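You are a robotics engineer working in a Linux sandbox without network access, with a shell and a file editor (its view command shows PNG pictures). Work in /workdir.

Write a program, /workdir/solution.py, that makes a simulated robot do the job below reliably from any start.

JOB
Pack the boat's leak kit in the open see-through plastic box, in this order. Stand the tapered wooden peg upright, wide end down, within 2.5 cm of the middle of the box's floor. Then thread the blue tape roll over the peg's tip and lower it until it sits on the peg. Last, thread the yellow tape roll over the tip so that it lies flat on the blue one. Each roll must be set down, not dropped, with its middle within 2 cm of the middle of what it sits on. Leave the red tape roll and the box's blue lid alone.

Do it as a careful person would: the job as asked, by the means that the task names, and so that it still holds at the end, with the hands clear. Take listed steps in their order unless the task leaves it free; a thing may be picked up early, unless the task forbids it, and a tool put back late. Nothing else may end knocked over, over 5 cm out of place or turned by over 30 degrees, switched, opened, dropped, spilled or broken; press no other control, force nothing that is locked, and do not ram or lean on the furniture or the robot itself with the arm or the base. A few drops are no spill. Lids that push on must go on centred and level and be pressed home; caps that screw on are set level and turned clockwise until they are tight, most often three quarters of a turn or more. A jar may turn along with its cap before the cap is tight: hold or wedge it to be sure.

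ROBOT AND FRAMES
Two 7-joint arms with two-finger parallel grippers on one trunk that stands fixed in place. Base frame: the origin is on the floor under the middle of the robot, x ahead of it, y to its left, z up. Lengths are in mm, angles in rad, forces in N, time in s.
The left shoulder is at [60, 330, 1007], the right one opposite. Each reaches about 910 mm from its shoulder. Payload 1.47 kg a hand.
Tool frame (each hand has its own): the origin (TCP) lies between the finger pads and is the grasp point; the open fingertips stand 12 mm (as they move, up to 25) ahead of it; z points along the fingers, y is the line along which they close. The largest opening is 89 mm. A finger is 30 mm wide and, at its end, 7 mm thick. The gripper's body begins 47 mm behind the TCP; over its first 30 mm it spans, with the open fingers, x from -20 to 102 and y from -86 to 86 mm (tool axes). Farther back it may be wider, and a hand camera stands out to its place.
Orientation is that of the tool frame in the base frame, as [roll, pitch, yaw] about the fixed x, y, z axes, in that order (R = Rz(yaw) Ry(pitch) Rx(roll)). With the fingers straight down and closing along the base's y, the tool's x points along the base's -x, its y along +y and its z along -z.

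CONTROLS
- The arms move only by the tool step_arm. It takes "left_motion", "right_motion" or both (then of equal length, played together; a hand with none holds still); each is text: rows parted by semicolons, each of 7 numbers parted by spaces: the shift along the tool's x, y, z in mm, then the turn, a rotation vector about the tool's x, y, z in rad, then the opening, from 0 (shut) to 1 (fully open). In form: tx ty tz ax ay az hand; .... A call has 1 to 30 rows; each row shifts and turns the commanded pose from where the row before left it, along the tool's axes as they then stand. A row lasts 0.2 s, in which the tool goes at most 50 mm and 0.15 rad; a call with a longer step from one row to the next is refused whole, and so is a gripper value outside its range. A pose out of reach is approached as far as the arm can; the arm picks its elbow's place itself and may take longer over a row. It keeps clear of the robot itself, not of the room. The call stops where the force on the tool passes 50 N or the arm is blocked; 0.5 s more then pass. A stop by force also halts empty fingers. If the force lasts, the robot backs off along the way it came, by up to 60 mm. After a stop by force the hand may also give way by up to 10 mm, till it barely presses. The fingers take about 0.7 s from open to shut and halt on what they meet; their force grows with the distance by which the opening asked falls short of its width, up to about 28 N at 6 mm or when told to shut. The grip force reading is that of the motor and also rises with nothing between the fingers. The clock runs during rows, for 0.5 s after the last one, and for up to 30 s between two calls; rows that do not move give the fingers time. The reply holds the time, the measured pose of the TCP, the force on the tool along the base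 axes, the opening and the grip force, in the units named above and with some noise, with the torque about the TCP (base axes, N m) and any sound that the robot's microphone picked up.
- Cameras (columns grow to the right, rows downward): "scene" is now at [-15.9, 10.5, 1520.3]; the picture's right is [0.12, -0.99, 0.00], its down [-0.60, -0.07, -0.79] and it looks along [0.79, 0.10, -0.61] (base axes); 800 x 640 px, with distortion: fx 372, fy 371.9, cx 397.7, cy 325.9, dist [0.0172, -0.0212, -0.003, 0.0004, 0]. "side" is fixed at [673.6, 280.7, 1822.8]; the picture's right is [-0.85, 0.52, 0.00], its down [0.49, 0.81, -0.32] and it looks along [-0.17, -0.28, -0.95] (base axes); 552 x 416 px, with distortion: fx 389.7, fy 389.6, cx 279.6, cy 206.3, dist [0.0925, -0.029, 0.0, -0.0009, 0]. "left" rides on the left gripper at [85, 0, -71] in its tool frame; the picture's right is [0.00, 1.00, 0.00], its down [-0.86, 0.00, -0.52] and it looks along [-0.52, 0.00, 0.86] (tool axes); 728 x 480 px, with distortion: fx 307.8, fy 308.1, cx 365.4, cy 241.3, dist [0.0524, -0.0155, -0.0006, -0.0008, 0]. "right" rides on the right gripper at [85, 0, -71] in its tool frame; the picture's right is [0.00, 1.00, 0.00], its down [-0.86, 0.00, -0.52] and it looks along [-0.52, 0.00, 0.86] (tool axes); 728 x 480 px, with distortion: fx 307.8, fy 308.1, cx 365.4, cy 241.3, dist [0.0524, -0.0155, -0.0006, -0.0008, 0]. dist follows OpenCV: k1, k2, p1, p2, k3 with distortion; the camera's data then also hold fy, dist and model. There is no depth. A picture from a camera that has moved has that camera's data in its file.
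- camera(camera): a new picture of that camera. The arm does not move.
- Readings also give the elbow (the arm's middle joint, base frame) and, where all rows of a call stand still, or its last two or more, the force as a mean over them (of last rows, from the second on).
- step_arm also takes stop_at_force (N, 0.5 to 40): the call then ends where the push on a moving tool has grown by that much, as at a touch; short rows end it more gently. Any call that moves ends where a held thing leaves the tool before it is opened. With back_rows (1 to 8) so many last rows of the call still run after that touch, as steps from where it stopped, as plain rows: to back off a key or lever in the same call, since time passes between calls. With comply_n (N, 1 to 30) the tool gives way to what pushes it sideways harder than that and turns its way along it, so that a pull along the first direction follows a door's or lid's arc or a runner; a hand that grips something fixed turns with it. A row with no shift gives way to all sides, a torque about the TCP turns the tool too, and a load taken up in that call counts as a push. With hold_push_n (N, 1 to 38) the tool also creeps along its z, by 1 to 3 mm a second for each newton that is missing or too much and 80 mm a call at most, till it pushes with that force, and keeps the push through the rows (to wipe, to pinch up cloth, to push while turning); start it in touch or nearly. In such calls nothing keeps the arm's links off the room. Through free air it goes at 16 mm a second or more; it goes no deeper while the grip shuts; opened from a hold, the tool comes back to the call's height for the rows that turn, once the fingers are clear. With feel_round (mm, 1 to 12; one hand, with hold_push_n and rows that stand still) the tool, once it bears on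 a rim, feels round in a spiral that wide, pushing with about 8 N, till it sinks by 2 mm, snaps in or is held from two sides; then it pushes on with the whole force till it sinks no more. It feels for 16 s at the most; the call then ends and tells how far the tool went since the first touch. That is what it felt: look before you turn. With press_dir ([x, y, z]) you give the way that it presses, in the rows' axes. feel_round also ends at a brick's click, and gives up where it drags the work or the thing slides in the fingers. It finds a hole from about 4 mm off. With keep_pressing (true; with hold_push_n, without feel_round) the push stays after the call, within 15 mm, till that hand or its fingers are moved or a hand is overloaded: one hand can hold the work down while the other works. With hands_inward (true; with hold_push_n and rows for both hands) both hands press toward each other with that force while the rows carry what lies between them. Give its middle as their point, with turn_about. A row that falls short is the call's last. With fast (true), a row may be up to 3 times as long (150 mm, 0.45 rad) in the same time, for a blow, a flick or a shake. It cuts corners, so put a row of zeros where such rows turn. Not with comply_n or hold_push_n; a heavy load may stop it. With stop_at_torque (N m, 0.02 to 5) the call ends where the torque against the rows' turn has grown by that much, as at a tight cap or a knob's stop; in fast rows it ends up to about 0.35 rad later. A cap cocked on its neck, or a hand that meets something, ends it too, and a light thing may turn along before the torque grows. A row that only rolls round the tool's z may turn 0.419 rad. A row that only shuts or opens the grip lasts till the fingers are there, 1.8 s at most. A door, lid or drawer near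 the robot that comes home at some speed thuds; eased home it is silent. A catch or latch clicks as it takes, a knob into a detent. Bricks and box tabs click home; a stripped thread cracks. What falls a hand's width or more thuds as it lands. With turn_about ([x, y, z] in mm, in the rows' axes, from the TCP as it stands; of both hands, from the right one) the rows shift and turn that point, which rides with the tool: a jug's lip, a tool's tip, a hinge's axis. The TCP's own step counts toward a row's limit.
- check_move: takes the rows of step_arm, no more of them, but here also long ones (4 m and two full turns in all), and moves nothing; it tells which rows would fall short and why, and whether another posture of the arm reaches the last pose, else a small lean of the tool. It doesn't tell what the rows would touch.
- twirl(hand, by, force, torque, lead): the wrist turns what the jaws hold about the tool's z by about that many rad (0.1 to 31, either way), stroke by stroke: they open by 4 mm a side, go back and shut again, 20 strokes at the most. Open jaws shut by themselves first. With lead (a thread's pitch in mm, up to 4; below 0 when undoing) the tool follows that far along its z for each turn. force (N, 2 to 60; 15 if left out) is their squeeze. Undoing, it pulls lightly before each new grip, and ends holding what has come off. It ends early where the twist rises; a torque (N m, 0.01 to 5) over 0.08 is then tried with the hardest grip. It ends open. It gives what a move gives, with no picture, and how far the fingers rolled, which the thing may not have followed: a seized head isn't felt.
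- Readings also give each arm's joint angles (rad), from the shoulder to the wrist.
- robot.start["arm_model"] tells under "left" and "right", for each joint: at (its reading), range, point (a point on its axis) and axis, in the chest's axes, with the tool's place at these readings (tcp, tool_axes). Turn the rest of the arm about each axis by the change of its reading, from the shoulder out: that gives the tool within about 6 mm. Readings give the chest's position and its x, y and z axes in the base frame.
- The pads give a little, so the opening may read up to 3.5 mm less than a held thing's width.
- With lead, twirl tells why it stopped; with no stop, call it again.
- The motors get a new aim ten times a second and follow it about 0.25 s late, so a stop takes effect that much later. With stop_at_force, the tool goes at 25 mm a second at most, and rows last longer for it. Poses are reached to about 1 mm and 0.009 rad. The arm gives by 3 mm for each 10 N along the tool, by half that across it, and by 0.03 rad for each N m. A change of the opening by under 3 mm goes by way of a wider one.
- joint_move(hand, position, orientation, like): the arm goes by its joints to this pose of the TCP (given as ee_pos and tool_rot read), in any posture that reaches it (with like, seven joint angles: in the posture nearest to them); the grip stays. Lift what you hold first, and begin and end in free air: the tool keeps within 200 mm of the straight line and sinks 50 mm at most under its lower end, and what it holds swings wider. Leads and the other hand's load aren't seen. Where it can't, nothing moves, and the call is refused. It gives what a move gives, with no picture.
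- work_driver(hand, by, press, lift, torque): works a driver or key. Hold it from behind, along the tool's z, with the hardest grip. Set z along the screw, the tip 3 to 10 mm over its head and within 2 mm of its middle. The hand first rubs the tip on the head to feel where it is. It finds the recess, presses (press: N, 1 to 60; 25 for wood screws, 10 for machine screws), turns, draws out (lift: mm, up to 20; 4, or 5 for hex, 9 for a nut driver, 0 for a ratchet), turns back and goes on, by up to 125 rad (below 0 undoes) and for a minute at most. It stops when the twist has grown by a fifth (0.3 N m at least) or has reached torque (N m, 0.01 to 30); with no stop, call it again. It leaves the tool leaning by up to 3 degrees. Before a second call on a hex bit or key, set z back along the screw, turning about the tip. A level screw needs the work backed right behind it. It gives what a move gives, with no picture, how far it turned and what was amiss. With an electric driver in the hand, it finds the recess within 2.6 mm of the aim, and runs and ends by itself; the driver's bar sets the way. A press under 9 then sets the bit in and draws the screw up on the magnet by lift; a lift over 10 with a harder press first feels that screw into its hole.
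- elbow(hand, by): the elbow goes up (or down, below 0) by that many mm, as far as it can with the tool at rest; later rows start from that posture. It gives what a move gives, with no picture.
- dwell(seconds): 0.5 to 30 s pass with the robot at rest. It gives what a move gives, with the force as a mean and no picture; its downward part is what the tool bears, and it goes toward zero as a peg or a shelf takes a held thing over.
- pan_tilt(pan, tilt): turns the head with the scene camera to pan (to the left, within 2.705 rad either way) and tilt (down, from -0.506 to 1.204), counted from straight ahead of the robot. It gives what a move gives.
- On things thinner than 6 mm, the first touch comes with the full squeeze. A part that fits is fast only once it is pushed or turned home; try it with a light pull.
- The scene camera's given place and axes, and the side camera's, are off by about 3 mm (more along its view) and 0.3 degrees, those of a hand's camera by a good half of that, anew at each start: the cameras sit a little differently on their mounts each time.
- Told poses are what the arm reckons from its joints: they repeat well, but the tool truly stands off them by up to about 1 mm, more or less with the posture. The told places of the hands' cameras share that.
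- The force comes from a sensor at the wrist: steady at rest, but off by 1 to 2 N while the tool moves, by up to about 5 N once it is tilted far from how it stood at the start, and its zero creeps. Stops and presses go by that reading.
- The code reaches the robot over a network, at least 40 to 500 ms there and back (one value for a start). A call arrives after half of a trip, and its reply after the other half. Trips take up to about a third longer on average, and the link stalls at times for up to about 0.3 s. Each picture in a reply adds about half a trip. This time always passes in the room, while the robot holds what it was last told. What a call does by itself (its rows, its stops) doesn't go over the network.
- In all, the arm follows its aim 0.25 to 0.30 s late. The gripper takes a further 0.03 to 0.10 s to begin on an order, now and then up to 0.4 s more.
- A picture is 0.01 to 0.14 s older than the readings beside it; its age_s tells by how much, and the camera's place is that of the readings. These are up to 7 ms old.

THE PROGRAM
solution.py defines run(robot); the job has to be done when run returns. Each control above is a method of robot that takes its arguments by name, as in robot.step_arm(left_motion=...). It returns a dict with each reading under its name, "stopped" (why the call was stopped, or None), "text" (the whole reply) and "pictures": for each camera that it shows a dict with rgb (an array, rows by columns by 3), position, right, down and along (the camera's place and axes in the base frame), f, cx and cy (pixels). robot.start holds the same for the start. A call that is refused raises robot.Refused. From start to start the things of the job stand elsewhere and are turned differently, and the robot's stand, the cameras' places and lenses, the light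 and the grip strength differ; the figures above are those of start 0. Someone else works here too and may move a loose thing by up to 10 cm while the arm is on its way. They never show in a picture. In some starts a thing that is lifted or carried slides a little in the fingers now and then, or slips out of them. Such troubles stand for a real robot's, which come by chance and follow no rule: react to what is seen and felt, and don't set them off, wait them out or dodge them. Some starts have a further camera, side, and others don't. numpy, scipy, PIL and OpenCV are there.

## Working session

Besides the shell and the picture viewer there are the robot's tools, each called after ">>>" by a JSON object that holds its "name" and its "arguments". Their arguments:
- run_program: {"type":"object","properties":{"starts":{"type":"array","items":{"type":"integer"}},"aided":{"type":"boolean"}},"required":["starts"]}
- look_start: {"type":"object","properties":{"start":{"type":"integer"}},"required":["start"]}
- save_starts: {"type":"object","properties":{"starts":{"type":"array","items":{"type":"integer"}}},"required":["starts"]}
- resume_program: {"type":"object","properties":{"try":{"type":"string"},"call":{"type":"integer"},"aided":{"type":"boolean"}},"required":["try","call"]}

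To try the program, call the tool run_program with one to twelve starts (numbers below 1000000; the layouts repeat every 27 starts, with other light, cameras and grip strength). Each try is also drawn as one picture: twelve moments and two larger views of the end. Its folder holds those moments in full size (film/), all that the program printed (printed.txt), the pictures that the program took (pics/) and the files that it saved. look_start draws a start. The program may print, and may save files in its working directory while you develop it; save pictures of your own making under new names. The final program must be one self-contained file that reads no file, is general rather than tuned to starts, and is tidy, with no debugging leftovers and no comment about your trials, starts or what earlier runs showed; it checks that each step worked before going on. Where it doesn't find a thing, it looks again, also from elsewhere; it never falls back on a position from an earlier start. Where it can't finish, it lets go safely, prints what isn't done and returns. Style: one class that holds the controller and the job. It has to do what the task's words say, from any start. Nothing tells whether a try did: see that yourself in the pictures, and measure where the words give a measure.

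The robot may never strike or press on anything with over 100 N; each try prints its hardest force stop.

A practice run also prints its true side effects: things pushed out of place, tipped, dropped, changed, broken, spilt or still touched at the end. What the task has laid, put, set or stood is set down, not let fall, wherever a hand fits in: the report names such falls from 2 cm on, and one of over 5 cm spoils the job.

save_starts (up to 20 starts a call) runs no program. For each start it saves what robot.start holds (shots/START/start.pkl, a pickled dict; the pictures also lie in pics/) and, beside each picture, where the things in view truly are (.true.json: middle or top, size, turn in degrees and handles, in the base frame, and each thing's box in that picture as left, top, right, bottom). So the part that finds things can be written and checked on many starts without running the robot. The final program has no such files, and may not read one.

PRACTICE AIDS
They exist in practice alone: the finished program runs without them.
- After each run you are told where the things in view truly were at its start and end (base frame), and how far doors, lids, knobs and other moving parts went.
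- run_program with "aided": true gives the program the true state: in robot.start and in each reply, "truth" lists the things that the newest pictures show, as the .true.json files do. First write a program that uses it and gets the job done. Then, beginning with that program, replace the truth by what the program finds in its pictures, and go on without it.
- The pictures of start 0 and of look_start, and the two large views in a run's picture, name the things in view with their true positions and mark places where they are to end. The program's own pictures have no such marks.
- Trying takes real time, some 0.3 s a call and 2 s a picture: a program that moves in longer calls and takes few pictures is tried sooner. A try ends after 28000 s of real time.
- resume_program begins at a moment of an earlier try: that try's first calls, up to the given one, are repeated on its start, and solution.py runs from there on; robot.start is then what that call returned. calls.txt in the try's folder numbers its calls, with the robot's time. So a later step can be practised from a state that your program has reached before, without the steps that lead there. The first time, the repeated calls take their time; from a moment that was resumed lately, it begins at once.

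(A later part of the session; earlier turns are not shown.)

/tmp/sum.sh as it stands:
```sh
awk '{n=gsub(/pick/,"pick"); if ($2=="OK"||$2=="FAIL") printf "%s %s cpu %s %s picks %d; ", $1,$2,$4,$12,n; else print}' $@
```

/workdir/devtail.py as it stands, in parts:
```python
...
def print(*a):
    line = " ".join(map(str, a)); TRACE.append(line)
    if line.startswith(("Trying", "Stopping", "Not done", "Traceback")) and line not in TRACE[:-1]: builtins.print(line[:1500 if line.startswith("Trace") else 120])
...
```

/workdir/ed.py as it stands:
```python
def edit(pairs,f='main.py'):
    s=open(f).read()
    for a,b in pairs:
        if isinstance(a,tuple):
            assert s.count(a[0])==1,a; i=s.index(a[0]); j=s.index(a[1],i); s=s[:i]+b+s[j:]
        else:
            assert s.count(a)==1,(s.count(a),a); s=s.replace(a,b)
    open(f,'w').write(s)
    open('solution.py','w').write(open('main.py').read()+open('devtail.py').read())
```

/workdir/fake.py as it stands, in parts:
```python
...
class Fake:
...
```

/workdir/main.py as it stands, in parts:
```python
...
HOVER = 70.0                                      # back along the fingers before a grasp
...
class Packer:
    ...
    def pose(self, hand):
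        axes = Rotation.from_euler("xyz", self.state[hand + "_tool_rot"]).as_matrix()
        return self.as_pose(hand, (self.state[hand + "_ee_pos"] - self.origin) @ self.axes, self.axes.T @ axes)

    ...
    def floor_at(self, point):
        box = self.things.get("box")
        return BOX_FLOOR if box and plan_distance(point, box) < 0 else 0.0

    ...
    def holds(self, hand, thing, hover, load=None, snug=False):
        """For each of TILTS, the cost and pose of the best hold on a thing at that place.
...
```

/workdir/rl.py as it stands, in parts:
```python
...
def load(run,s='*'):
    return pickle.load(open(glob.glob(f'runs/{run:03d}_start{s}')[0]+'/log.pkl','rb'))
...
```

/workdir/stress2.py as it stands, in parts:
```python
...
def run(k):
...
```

```bash
cat /tmp/bash_jobs.1000/2282ad330a2a/stdout; cd /workdir; cat t_case.py
```

```text
160
2 lay 2 OK cpu 32 picks 3 retries 1 short 0 sigma 26@29 ['peg->[ 58. 271.  38.]', 'box->[ 83. 144.  34.]'] ['the right arm has no clear way']
18 lay 18 FAIL cpu 126 picks 0 retries 7 short 0 sigma 80@210 ['peg->[265.  89.  38.]'] ['no hand has room to take the peg to the box']
82 lay 2 OK cpu 59 picks 5 retries 2 short 0 sigma 27@29 ['blue->[ 37. 508.   9.]'] ['the hand has no room to set the yellow down', 'the right arm has no clear way']
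97 lay 17 OK cpu 63 picks 4 retries 1 short 0 sigma 34@78 ['blue->[128. 290.   9.]'] ['no hand has room to take the blue to the box']
111 lay 4 FAIL cpu 159 picks 2 retries 7 short 0 sigma 38@210 ['yellow->[357. 540.   9.]'] ['no hand has room to take the yellow to the box']
145 lay 25 OK cpu 29 picks 3 retries 1 short 0 sigma 31@122 ['peg->[106. 488.  38.]'] ['the blue does not stay put']
sigma 6@78
sigma 14@127
sigma 20@78
sigma 20@78
sigma 20@78
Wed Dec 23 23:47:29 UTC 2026
from dbg import *
watch()
for a in sys.argv[1:]:
    s,n,x,y=a.split(',')
    def f(W,p):W[n]=p.resting(n,(float(x),float(y)))
    print('>>',a);trial(int(s),f)
```

```bash
cd /workdir; grep -hE "sigma (6|14)@" /tmp/s_a.txt /tmp/s_b.txt | cut -c1-120; k=$(grep -hE "sigma 6@" /tmp/s_a.txt /tmp/s_b.txt | cut -d' ' -f1); OMP_NUM_THREADS=1 python - $k <<'E'
from stress2 import *
o=Fake.step_arm
def f(s,**k):
    r=o(s,**k);h=[x for x in k if 'motion' in x][0].split('_')[0]
    if s.sig[-1][0]<32:
        old=s.p.state;s.p.state=r;print(s.calls,h,round(s.sig[-1][0]),s.p.pose(h),np.array(r[h+'_joint angles']),s.log[-1:] );s.p.state=old
    return r
Fake.step_arm=f
run(int(sys.argv[1]))
E
```

```text
40 lay 0 OK cpu 25 picks 4 retries 0 short 0 sigma 6@78  
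90 lay 10 OK cpu 27 picks 4 retries 0 short 0 sigma 14@127  
40 lay 0 OK cpu 26 picks 4 retries 0 short 0 sigma 6@78  
```

```bash
head -c 2500 /tmp/s2/40.txt
```

```text
19 right 31 [ 53.39 112.42 157.24  -0.35   0.61  -0.  ] [-0.93 -0.    1.3   1.95 -0.55  0.79  1.03] ['put [ 59. 110.  41.] h-20 t35;']
40 left 31 [ 54.59 361.97  56.77  -0.35   0.79   0.  ] [ 1.    0.2  -0.55  2.22  0.04 -0.03  0.11] ['L pick yellow h-20 t45']
41 left 31 [ 54.59 361.97  48.76  -0.35   0.79   0.  ] [ 0.97  0.22 -0.52  2.23  0.06 -0.05  0.1 ] ['L pick yellow h-20 t45']
47 left 6 [  8.08 378.89  78.26  -0.35   0.79   0.  ] [ 2.3   0.04 -1.9   2.36 -0.48  0.01  0.54] ['put [ 60. 360.   9.] h-20 t45;']
R pick peg h20 t35 put [ 59. 110.  41.] h-20 t35; R pick blue h30 t35 put [ 59. 110.  51.] h-0 t35; L pick yellow h-20 t45 put [ 60. 360.   9.] h-20 t45; R pick yellow h21 t45 put [ 59. 110.  69.] h0 t45;
peg->[ 23. 331.  38.]
```

```bash
cd /workdir && python - <<'E'
from ed import edit
edit([
("self.holds(hand, place, 0, self.load[hand])","self.holds(hand, place, 0 if self.floor_at(place.centre) else HOVER, self.load[hand])"),
])
E
cp main.py solution.py; cp main.py main_v16.py; awk 'length>120' solution.py | wc -l
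export OMP_NUM_THREADS=1; (python stress2.py 40 90 82 > /tmp/s_c.txt; python fake.py $(seq 16 26) > /tmp/f_b.txt 2>&1) &
python fake.py $(seq 0 15) > /tmp/f_a.txt 2>&1; wait; sh /tmp/sum.sh /tmp/f_a.txt /tmp/f_b.txt; echo; cut -c1-200 /tmp/s_c.txt
```

```text
0
0 OK cpu 22 24@29 picks 4; 1 OK cpu 21 34@29 picks 4; 2 OK cpu 12 37@89 picks 3; 3 OK cpu 21 26@89 picks 4; 4 OK cpu 24 42@129 picks 4; 5 OK cpu 21 33@89 picks 4; 6 OK cpu 22 25@29 picks 4; 7 OK cpu 12 31@66 picks 3; 8 OK cpu 16 73@29 picks 3; 9 OK cpu 20 35@29 picks 4; Trying again: the hand has no room to set the yellow down
10 OK cpu 40 32@78 picks 6; 11 OK cpu 23 33@89 picks 4; 12 OK cpu 22 32@89 picks 4; 13 OK cpu 22 42@29 picks 4; 14 OK cpu 21 32@29 picks 4; 15 OK cpu 33 48@78 picks 5; 16 OK cpu 19 32@78 picks 4; 17 OK cpu 27 34@78 picks 4; 18 OK cpu 29 26@89 picks 5; 19 OK cpu 12 45@48 picks 3; 20 OK cpu 21 26@78 picks 4; 21 OK cpu 20 39@61 picks 4; 22 OK cpu 12 24@88 picks 3; 23 OK cpu 18 32@89 picks 4; 24 OK cpu 19 25@78 picks 4; 25 OK cpu 14 28@122 picks 3; 26 OK cpu 24 34@78 picks 4; 
40 lay 0 OK cpu 25 picks 4 retries 0 short 0 sigma 31@157  
90 lay 10 OK cpu 30 picks 4 retries 0 short 0 sigma 33@128  
82 lay 2 OK cpu 59 picks 5 retries 2 short 0 sigma 25@29 ['blue->[ 37. 508.   9.]'] ['the hand has no room to set the yellow down', 'the right arm has no clear way']
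```

>>> {"name": "run_program", "arguments": {"starts": [10800,10801,10802,10803,10804,10805,10806,10807,10808], "aided": false}}

```text
start 10800: the program ran to its end; ended at 189 s after 90 calls; force stops 0; side effects: none; picture: runs/027_start10800/film.png
truly, at the start (base frame, mm): softwood bung middle [644.0, 46.0, 947.0], turned 79.0 degrees; blue box top [627.0, -185.0, 914.0], turned 93.0 degrees; insulating tape roll middle [700.0, 214.0, 919.0], turned 77.0 degrees; insulating tape roll middle [807.0, 229.0, 919.0], turned -2.0 degrees; upper basket key middle [736.0, -115.0, 1180.0], slid to -0.0 (shut 0.0, open 3.0); lower basket key middle [736.0, -115.0, 1070.0], slid to -0.0 (shut 0.0, open 3.0); food box middle [627.0, -185.0, 944.0], turned 93.0 degrees; insulating tape roll middle [630.0, 300.0, 919.0], turned -90.0 degrees; air fryer heat dial middle [724.0, -115.0, 985.0], turned to 140.0 degrees (shut 0.0, open 210.0); upper air fryer drawer middle [810.0, 22.0, 1179.0], slid to 0.0 (shut 0.0, open 220.0)
truly, at the end (base frame, mm): softwood bung middle [630.0, -186.0, 951.0], turned 120.0 degrees; blue box top [627.0, -185.0, 914.0], turned 93.0 degrees; insulating tape roll middle [630.0, -186.0, 961.0], turned 47.0 degrees; insulating tape roll middle [629.0, -185.0, 979.0], turned -72.0 degrees; insulating tape roll middle [630.0, 300.0, 919.0], turned -90.0 degrees; food box middle [627.0, -185.0, 944.0], turned 93.0 degrees; upper basket key middle [736.0, -115.0, 1180.0], slid to -0.0 (shut 0.0, open 3.0); microwave door middle [658.0, -544.0, 1222.0], turned to 0.0 degrees (shut 0.0, open 100.0); lower basket key middle [736.0, -115.0, 1070.0], slid to -0.0 (shut 0.0, open 3.0); air fryer heat dial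 middle [724.0, -115.0, 985.0], turned to 140.0 degrees (shut 0.0, open 210.0); lid middle [700.0, 480.0, 915.0], turned -90.0 degrees
truly, parts that move: upper basket key slides from 0 (shut) to 3 (open) mm: -0 at the start, -0 to -0 on the way, -0 at the end; lower basket key slides from 0 (shut) to 3 (open) mm: -0 at the start, -0 to -0 on the way, -0 at the end; air fryer heat dial turns from 0 (shut) to 210 (open) degrees: 140 at the start, 140 to 140 on the way, 140 at the end; upper air fryer drawer slides from 0 (shut) to 220 (open) mm: 0 at the start, 0 to 0 on the way, 0 at the end; microwave door turns from 0 (shut) to 100 (open) degrees: 0 at the start, 0 to 0 on the way, 0 at the end; lower air fryer drawer slides from 0 (shut) to 220 (open) mm: 0 at the start, 0 to 0 on the way, 0 at the end; mug cupboard door turns from 0 (shut) to 100 (open) degrees: 0 at the start, 0 to 0 on the way, 0 at the end; dry goods drawer slides from 0 (shut) to 450 (open) mm: 0 at the start, 0 to 0 on the way, 0 at the end

start 10801: the program ran to its end; ended at 185 s after 83 calls; force stops 0; side effects: none; picture: runs/027_start10801/film.png
truly, at the start (base frame, mm): softwood bung middle [691.0, -45.0, 947.0], turned -64.0 degrees; blue box top [695.0, -190.0, 914.0], turned -90.0 degrees; insulating tape roll middle [657.0, 181.0, 919.0], turned 178.0 degrees; insulating tape roll middle [802.0, 261.0, 919.0], turned 28.0 degrees; upper basket key middle [786.0, -115.0, 1180.0], slid to -0.0 (shut 0.0, open 3.0); food box middle [695.0, -190.0, 944.0], turned -90.0 degrees; lower basket key middle [786.0, -115.0, 1070.0], slid to -0.0 (shut 0.0, open 3.0); insulating tape roll middle [680.0, 300.0, 919.0], turned -90.0 degrees
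truly, at the end (base frame, mm): softwood bung middle [699.0, -190.0, 951.0], turned -44.0 degrees; blue box top [695.0, -190.0, 914.0], turned -90.0 degrees; insulating tape roll middle [699.0, -190.0, 961.0], turned 139.0 degrees; insulating tape roll middle [699.0, -189.0, 979.0], turned -31.0 degrees; insulating tape roll middle [680.0, 300.0, 919.0], turned -90.0 degrees; food box middle [695.0, -190.0, 944.0], turned -90.0 degrees; microwave door middle [708.0, -544.0, 1222.0], turned to 0.0 degrees (shut 0.0, open 100.0); upper basket key middle [786.0, -115.0, 1180.0], slid to -0.0 (shut 0.0, open 3.0); lower basket key middle [786.0, -115.0, 1070.0], slid to -0.0 (shut 0.0, open 3.0)
truly, parts that move: upper basket key slides from 0 (shut) to 3 (open) mm: -0 at the start, -0 to -0 on the way, -0 at the end; lower basket key slides from 0 (shut) to 3 (open) mm: -0 at the start, -0 to -0 on the way, -0 at the end; microwave door turns from 0 (shut) to 100 (open) degrees: 0 at the start, 0 to 0 on the way, 0 at the end; air fryer heat dial turns from 0 (shut) to 210 (open) degrees: 140 at the start, 140 to 140 on the way, 140 at the end; upper air fryer drawer slides from 0 (shut) to 220 (open) mm: 0 at the start, 0 to 0 on the way, 0 at the end; lower air fryer drawer slides from 0 (shut) to 220 (open) mm: 0 at the start, 0 to 0 on the way, 0 at the end; mug cupboard door turns from 0 (shut) to 100 (open) degrees: 0 at the start, 0 to 0 on the way, 0 at the end; dry goods drawer slides from 0 (shut) to 450 (open) mm: 0 at the start, 0 to 0 on the way, 0 at the end

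start 10802: the program ran to its end; ended at 161 s after 69 calls; force stops 0; side effects: none; picture: runs/027_start10802/film.png
truly, at the start (base frame, mm): softwood bung middle [564.0, -58.0, 947.0], turned 1.0 degrees; blue box top [595.0, -190.0, 914.0], turned -90.0 degrees; insulating tape roll middle [548.0, 156.0, 919.0], turned 16.0 degrees; insulating tape roll middle [679.0, 252.0, 919.0], turned -151.0 degrees; upper basket key middle [686.0, -115.0, 1180.0], slid to -0.0 (shut 0.0, open 3.0); food box middle [595.0, -190.0, 944.0], turned -90.0 degrees; lower basket key middle [686.0, -115.0, 1070.0], slid to -0.0 (shut 0.0, open 3.0); air fryer heat dial middle [674.0, -115.0, 985.0], turned to 140.0 degrees (shut 0.0, open 210.0); insulating tape roll middle [580.0, 300.0, 919.0], turned -90.0 degrees; upper air fryer drawer middle [760.0, 22.0, 1179.0], slid to 0.0 (shut 0.0, open 220.0); lower air fryer drawer middle [760.0, 22.0, 995.0], slid to 0.0 (shut 0.0, open 220.0)
truly, at the end (base frame, mm): softwood bung middle [595.0, -188.0, 951.0], turned -10.0 degrees; blue box top [595.0, -190.0, 914.0], turned -90.0 degrees; insulating tape roll middle [595.0, -188.0, 961.0], turned -34.0 degrees; insulating tape roll middle [595.0, -188.0, 979.0], turned 180.0 degrees; insulating tape roll middle [580.0, 300.0, 919.0], turned -90.0 degrees; food box middle [595.0, -190.0, 944.0], turned -90.0 degrees; upper basket key middle [686.0, -115.0, 1180.0], slid to -0.0 (shut 0.0, open 3.0); lower basket key middle [686.0, -115.0, 1070.0], slid to -0.0 (shut 0.0, open 3.0); air fryer heat dial middle [674.0, -115.0, 985.0], turned to 140.0 degrees (shut 0.0, open 210.0); lid middle [650.0, 480.0, 915.0], turned -90.0 degrees; microwave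 door middle [608.0, -544.0, 1222.0], turned to 0.0 degrees (shut 0.0, open 100.0)
truly, parts that move: upper basket key slides from 0 (shut) to 3 (open) mm: -0 at the start, -0 to -0 on the way, -0 at the end; lower basket key slides from 0 (shut) to 3 (open) mm: -0 at the start, -0 to -0 on the way, -0 at the end; air fryer heat dial turns from 0 (shut) to 210 (open) degrees: 140 at the start, 140 to 140 on the way, 140 at the end; upper air fryer drawer slides from 0 (shut) to 220 (open) mm: 0 at the start, 0 to 0 on the way, 0 at the end; lower air fryer drawer slides from 0 (shut) to 220 (open) mm: 0 at the start, 0 to 0 on the way, 0 at the end; microwave door turns from 0 (shut) to 100 (open) degrees: 0 at the start, 0 to 0 on the way, 0 at the end; dry goods drawer slides from 0 (shut) to 450 (open) mm: 0 at the start, 0 to 0 on the way, 0 at the end

start 10803: the program ran to its end; ended at 202 s after 87 calls; force stops 0; side effects: none; picture: runs/027_start10803/film.png
truly, at the start (base frame, mm): softwood bung middle [642.0, 47.0, 947.0], turned -61.0 degrees; blue box top [636.0, -125.0, 914.0], turned -81.0 degrees; insulating tape roll middle [728.0, 302.0, 919.0], turned 27.0 degrees; insulating tape roll middle [714.0, 199.0, 919.0], turned 55.0 degrees; food box middle [636.0, -125.0, 944.0], turned -81.0 degrees; upper basket key middle [736.0, -115.0, 1180.0], slid to -0.0 (shut 0.0, open 3.0); lower basket key middle [736.0, -115.0, 1070.0], slid to -0.0 (shut 0.0, open 3.0); insulating tape roll middle [630.0, 300.0, 919.0], turned -90.0 degrees; air fryer heat dial middle [724.0, -115.0, 985.0], turned to 140.0 degrees (shut 0.0, open 210.0)
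truly, at the end (base frame, mm): softwood bung middle [638.0, -122.0, 951.0], turned -42.0 degrees; blue box top [636.0, -125.0, 914.0], turned -81.0 degrees; insulating tape roll middle [638.0, -122.0, 961.0], turned -40.0 degrees; insulating tape roll middle [638.0, -122.0, 979.0], turned 55.0 degrees; insulating tape roll middle [630.0, 300.0, 919.0], turned -90.0 degrees; food box middle [636.0, -125.0, 944.0], turned -81.0 degrees; upper basket key middle [736.0, -115.0, 1180.0], slid to -0.0 (shut 0.0, open 3.0); microwave door middle [658.0, -544.0, 1222.0], turned to 0.0 degrees (shut 0.0, open 100.0); lower basket key middle [736.0, -115.0, 1070.0], slid to -0.0 (shut 0.0, open 3.0); air fryer heat dial middle [724.0, -115.0, 985.0], turned to 140.0 degrees (shut 0.0, open 210.0); lid middle [700.0, 480.0, 915.0], turned -90.0 degrees
truly, parts that move: upper basket key slides from 0 (shut) to 3 (open) mm: -0 at the start, -0 to -0 on the way, -0 at the end; lower basket key slides from 0 (shut) to 3 (open) mm: -0 at the start, -0 to -0 on the way, -0 at the end; air fryer heat dial turns from 0 (shut) to 210 (open) degrees: 140 at the start, 140 to 140 on the way, 140 at the end; microwave door turns from 0 (shut) to 100 (open) degrees: 0 at the start, 0 to 0 on the way, 0 at the end; upper air fryer drawer slides from 0 (shut) to 220 (open) mm: 0 at the start, 0 to 0 on the way, 0 at the end; lower air fryer drawer slides from 0 (shut) to 220 (open) mm: 0 at the start, 0 to 0 on the way, 0 at the end; dry goods drawer slides from 0 (shut) to 450 (open) mm: 0 at the start, 0 to 0 on the way, 0 at the end

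start 10804: the program ran to its end; ended at 187 s after 87 calls; force stops 0; side effects: none; picture: runs/027_start10804/film.png
truly, at the start (base frame, mm): softwood bung middle [676.0, 15.0, 947.0], turned -64.0 degrees; blue box top [695.0, -140.0, 914.0], turned -90.0 degrees; insulating tape roll middle [652.0, 202.0, 919.0], turned 36.0 degrees; insulating tape roll middle [898.0, 357.0, 919.0], turned -29.0 degrees; food box middle [695.0, -140.0, 944.0], turned -90.0 degrees; upper basket key middle [786.0, -65.0, 1180.0], slid to -0.0 (shut 0.0, open 3.0); insulating tape roll middle [680.0, 350.0, 919.0], turned -90.0 degrees; lower basket key middle [786.0, -65.0, 1070.0], slid to -0.0 (shut 0.0, open 3.0); air fryer heat dial middle [774.0, -65.0, 985.0], turned to 140.0 degrees (shut 0.0, open 210.0)
truly, at the end (base frame, mm): softwood bung middle [695.0, -140.0, 951.0], turned -44.0 degrees; blue box top [695.0, -140.0, 914.0], turned -90.0 degrees; insulating tape roll middle [695.0, -141.0, 961.0], turned -10.0 degrees; insulating tape roll middle [694.0, -140.0, 979.0], turned -96.0 degrees; insulating tape roll middle [680.0, 350.0, 919.0], turned -90.0 degrees; food box middle [695.0, -140.0, 944.0], turned -90.0 degrees
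truly, parts that move: upper basket key slides from 0 (shut) to 3 (open) mm: -0 at the start, -0 to -0 on the way, -0 at the end; lower basket key slides from 0 (shut) to 3 (open) mm: -0 at the start, -0 to -0 on the way, -0 at the end; air fryer heat dial turns from 0 (shut) to 210 (open) degrees: 140 at the start, 140 to 140 on the way, 140 at the end; upper air fryer drawer slides from 0 (shut) to 220 (open) mm: 0 at the start, 0 to 0 on the way, 0 at the end; microwave door turns from 0 (shut) to 100 (open) degrees: 0 at the start, 0 to 0 on the way, 0 at the end; lower air fryer drawer slides from 0 (shut) to 220 (open) mm: 0 at the start, 0 to 0 on the way, 0 at the end; mug cupboard door turns from 0 (shut) to 100 (open) degrees: 0 at the start, 0 to 0 on the way, 0 at the end; dry goods drawer slides from 0 (shut) to 450 (open) mm: 0 at the start, 0 to 0 on the way, 0 at the end

start 10805: the program ran to its end; ended at 198 s after 93 calls; force stops 0; side effects: none; picture: runs/027_start10805/film.png
truly, at the start (base frame, mm): softwood bung middle [701.0, 92.0, 947.0], turned -154.0 degrees; blue box top [644.0, -89.0, 914.0], turned -89.0 degrees; insulating tape roll middle [619.0, 186.0, 919.0], turned 64.0 degrees; insulating tape roll middle [807.0, 274.0, 919.0], turned 153.0 degrees; insulating tape roll middle [630.0, 300.0, 919.0], turned -90.0 degrees; upper basket key middle [736.0, -115.0, 1180.0], slid to -0.0 (shut 0.0, open 3.0); food box middle [644.0, -89.0, 944.0], turned -89.0 degrees; lower basket key middle [736.0, -115.0, 1070.0], slid to -0.0 (shut 0.0, open 3.0); air fryer heat dial middle [724.0, -115.0, 985.0], turned to 140.0 degrees (shut 0.0, open 210.0)
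truly, at the end (base frame, mm): softwood bung middle [646.0, -89.0, 951.0], turned -134.0 degrees; blue box top [644.0, -89.0, 914.0], turned -89.0 degrees; insulating tape roll middle [646.0, -89.0, 961.0], turned 97.0 degrees; insulating tape roll middle [646.0, -87.0, 979.0], turned 146.0 degrees; insulating tape roll middle [630.0, 300.0, 919.0], turned -90.0 degrees; food box middle [644.0, -89.0, 944.0], turned -89.0 degrees; upper basket key middle [736.0, -115.0, 1180.0], slid to -0.0 (shut 0.0, open 3.0); lower basket key middle [736.0, -115.0, 1070.0], slid to -0.0 (shut 0.0, open 3.0); microwave door middle [658.0, -544.0, 1222.0], turned to 0.0 degrees (shut 0.0, open 100.0); air fryer heat dial middle [724.0, -115.0, 985.0], turned to 140.0 degrees (shut 0.0, open 210.0); lid middle [700.0, 480.0, 915.0], turned -90.0 degrees
truly, parts that move: upper basket key slides from 0 (shut) to 3 (open) mm: -0 at the start, -0 to -0 on the way, -0 at the end; lower basket key slides from 0 (shut) to 3 (open) mm: -0 at the start, -0 to -0 on the way, -0 at the end; air fryer heat dial turns from 0 (shut) to 210 (open) degrees: 140 at the start, 140 to 140 on the way, 140 at the end; microwave door turns from 0 (shut) to 100 (open) degrees: 0 at the start, 0 to 0 on the way, 0 at the end; upper air fryer drawer slides from 0 (shut) to 220 (open) mm: 0 at the start, 0 to 0 on the way, 0 at the end; lower air fryer drawer slides from 0 (shut) to 220 (open) mm: 0 at the start, 0 to 0 on the way, 0 at the end; dry goods drawer slides from 0 (shut) to 450 (open) mm: 0 at the start, 0 to 0 on the way, 0 at the end

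start 10806: the program ran to its end; ended at 209 s after 89 calls; force stops 0; side effects: none; picture: runs/027_start10806/film.png
truly, at the start (base frame, mm): softwood bung middle [622.0, 88.0, 947.0], turned -157.0 degrees; blue box top [595.0, -190.0, 914.0], turned -90.0 degrees; insulating tape roll middle [536.0, 179.0, 919.0], turned -84.0 degrees; insulating tape roll middle [809.0, 324.0, 919.0], turned -52.0 degrees; food box middle [595.0, -190.0, 944.0], turned -90.0 degrees; air fryer heat dial middle [674.0, -115.0, 985.0], turned to 140.0 degrees (shut 0.0, open 210.0); insulating tape roll middle [580.0, 300.0, 919.0], turned -90.0 degrees; upper air fryer drawer middle [760.0, 22.0, 1179.0], slid to 0.0 (shut 0.0, open 220.0); lower air fryer drawer middle [760.0, 22.0, 995.0], slid to 0.0 (shut 0.0, open 220.0)
truly, at the end (base frame, mm): softwood bung middle [594.0, -191.0, 951.0], turned 143.0 degrees; blue box top [595.0, -190.0, 914.0], turned -90.0 degrees; insulating tape roll middle [594.0, -191.0, 961.0], turned -134.0 degrees; insulating tape roll middle [594.0, -191.0, 979.0], turned -147.0 degrees; insulating tape roll middle [580.0, 300.0, 919.0], turned -90.0 degrees; food box middle [595.0, -190.0, 944.0], turned -90.0 degrees; upper basket key middle [686.0, -115.0, 1180.0], slid to -0.0 (shut 0.0, open 3.0); lower basket key middle [686.0, -115.0, 1070.0], slid to -0.0 (shut 0.0, open 3.0); air fryer heat dial middle [674.0, -115.0, 985.0], turned to 140.0 degrees (shut 0.0, open 210.0); lid middle [650.0, 480.0, 915.0], turned -90.0 degrees; microwave door middle [608.0, -544.0, 1222.0], turned to 0.0 degrees (shut 0.0, open 100.0)
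truly, parts that move: air fryer heat dial turns from 0 (shut) to 210 (open) degrees: 140 at the start, 140 to 140 on the way, 140 at the end; upper air fryer drawer slides from 0 (shut) to 220 (open) mm: 0 at the start, 0 to 0 on the way, 0 at the end; lower air fryer drawer slides from 0 (shut) to 220 (open) mm: 0 at the start, 0 to 0 on the way, 0 at the end; microwave door turns from 0 (shut) to 100 (open) degrees: 0 at the start, 0 to 0 on the way, 0 at the end; upper basket key slides from 0 (shut) to 3 (open) mm: -0 at the start, -0 to -0 on the way, -0 at the end; lower basket key slides from 0 (shut) to 3 (open) mm: -0 at the start, -0 to -0 on the way, -0 at the end; dry goods drawer slides from 0 (shut) to 450 (open) mm: 0 at the start, 0 to 0 on the way, 0 at the end

start 10807: the program ran to its end; ended at 153 s after 65 calls; force stops 0; side effects: none; picture: runs/027_start10807/film.png
truly, at the start (base frame, mm): softwood bung middle [636.0, -10.0, 947.0], turned 56.0 degrees; blue box top [630.0, -240.0, 914.0], turned 102.0 degrees; insulating tape roll middle [637.0, 80.0, 919.0], turned 64.0 degrees; insulating tape roll middle [673.0, 159.0, 919.0], turned 9.0 degrees; upper basket key middle [736.0, -165.0, 1180.0], slid to -0.0 (shut 0.0, open 3.0); food box middle [630.0, -240.0, 944.0], turned 102.0 degrees; lower basket key middle [736.0, -165.0, 1070.0], slid to -0.0 (shut 0.0, open 3.0); insulating tape roll middle [630.0, 250.0, 919.0], turned -90.0 degrees; air fryer heat dial middle [724.0, -165.0, 985.0], turned to 140.0 degrees (shut 0.0, open 210.0); upper air fryer drawer middle [810.0, -28.0, 1179.0], slid to 0.0 (shut 0.0, open 220.0)
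truly, at the end (base frame, mm): softwood bung middle [636.0, -238.0, 951.0], turned 66.0 degrees; blue box top [630.0, -240.0, 914.0], turned 102.0 degrees; insulating tape roll middle [636.0, -238.0, 960.0], turned 44.0 degrees; insulating tape roll middle [638.0, -237.0, 978.0], turned -30.0 degrees; food box middle [630.0, -240.0, 944.0], turned 102.0 degrees; insulating tape roll middle [630.0, 250.0, 919.0], turned -90.0 degrees; upper basket key middle [736.0, -165.0, 1180.0], slid to -0.0 (shut 0.0, open 3.0); lower basket key middle [736.0, -165.0, 1070.0], slid to -0.0 (shut 0.0, open 3.0); air fryer heat dial middle [724.0, -165.0, 985.0], turned to 140.0 degrees (shut 0.0, open 210.0); lid middle [700.0, 430.0, 915.0], turned -90.0 degrees; microwave door middle [658.0, -594.0, 1222.0], turned to 0.0 degrees (shut 0.0, open 100.0)
truly, parts that move: upper basket key slides from 0 (shut) to 3 (open) mm: -0 at the start, -0 to -0 on the way, -0 at the end; lower basket key slides from 0 (shut) to 3 (open) mm: -0 at the start, -0 to -0 on the way, -0 at the end; air fryer heat dial turns from 0 (shut) to 210 (open) degrees: 140 at the start, 140 to 140 on the way, 140 at the end; upper air fryer drawer slides from 0 (shut) to 220 (open) mm: 0 at the start, 0 to 0 on the way, 0 at the end; microwave door turns from 0 (shut) to 100 (open) degrees: 0 at the start, 0 to 0 on the way, 0 at the end; lower air fryer drawer slides from 0 (shut) to 220 (open) mm: 0 at the start, 0 to 0 on the way, 0 at the end; dry goods drawer slides from 0 (shut) to 450 (open) mm: 0 at the start, 0 to 0 on the way, 0 at the end

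start 10808: the program ran to its end; ended at 149 s after 69 calls; force stops 0; side effects: none; picture: runs/027_start10808/film.png
truly, at the start (base frame, mm): softwood bung middle [477.0, -368.0, 947.0], turned 143.0 degrees; blue box top [401.0, -497.0, 914.0], turned -122.0 degrees; insulating tape roll middle [757.0, -343.0, 919.0], turned 108.0 degrees; insulating tape roll middle [645.0, -254.0, 919.0], turned -123.0 degrees; upper basket key middle [475.0, -566.0, 1180.0], slid to -0.0 (shut 0.0, open 3.0); lower basket key middle [475.0, -566.0, 1070.0], slid to -0.0 (shut 0.0, open 3.0); upper air fryer drawer middle [624.0, -522.0, 1179.0], slid to 0.0 (shut 0.0, open 220.0); air fryer heat dial middle [466.0, -558.0, 985.0], turned to 140.0 degrees (shut 0.0, open 210.0); food box middle [401.0, -497.0, 944.0], turned -122.0 degrees; potato middle [603.0, -617.0, 1327.0], turned -105.0 degrees; lower air fryer drawer middle [624.0, -522.0, 995.0], slid to 0.0 (shut 0.0, open 220.0); terracotta dish middle [667.0, -610.0, 1312.0], turned -135.0 degrees; air fryer middle [677.0, -620.0, 1102.0], turned -135.0 degrees; onion middle [738.0, -596.0, 1340.0], turned -135.0 degrees
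truly, at the end (base frame, mm): softwood bung middle [402.0, -500.0, 951.0], turned -167.0 degrees; blue box top [401.0, -497.0, 914.0], turned -122.0 degrees; insulating tape roll middle [402.0, -500.0, 960.0], turned 117.0 degrees; insulating tape roll middle [402.0, -499.0, 978.0], turned 146.0 degrees; microwave door middle [116.0, -815.0, 1222.0], turned to 0.0 degrees (shut 0.0, open 100.0); mug cupboard door middle [31.0, -809.0, 874.0], turned to 0.0 degrees (shut 0.0, open 100.0); microwave turntable middle [238.0, -948.0, 1119.0], turned to 0.0 degrees (shut 0.0, open 90.0)
truly, parts that move: upper basket key slides from 0 (shut) to 3 (open) mm: -0 at the start, -0 to -0 on the way, -0 at the end; lower basket key slides from 0 (shut) to 3 (open) mm: -0 at the start, -0 to -0 on the way, -0 at the end; upper air fryer drawer slides from 0 (shut) to 220 (open) mm: 0 at the start, 0 to 0 on the way, 0 at the end; air fryer heat dial turns from 0 (shut) to 210 (open) degrees: 140 at the start, 140 to 140 on the way, 140 at the end; lower air fryer drawer slides from 0 (shut) to 220 (open) mm: 0 at the start, 0 to 0 on the way, 0 at the end; microwave door turns from 0 (shut) to 100 (open) degrees: 0 at the start, 0 to 0 on the way, 0 at the end; mug cupboard door turns from 0 (shut) to 100 (open) degrees: 0 at the start, 0 to 0 on the way, 0 at the end; microwave stop button slides from 0 (shut) to 2 (open) mm: -0 at the start, -0 to -0 on the way, -0 at the end
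```

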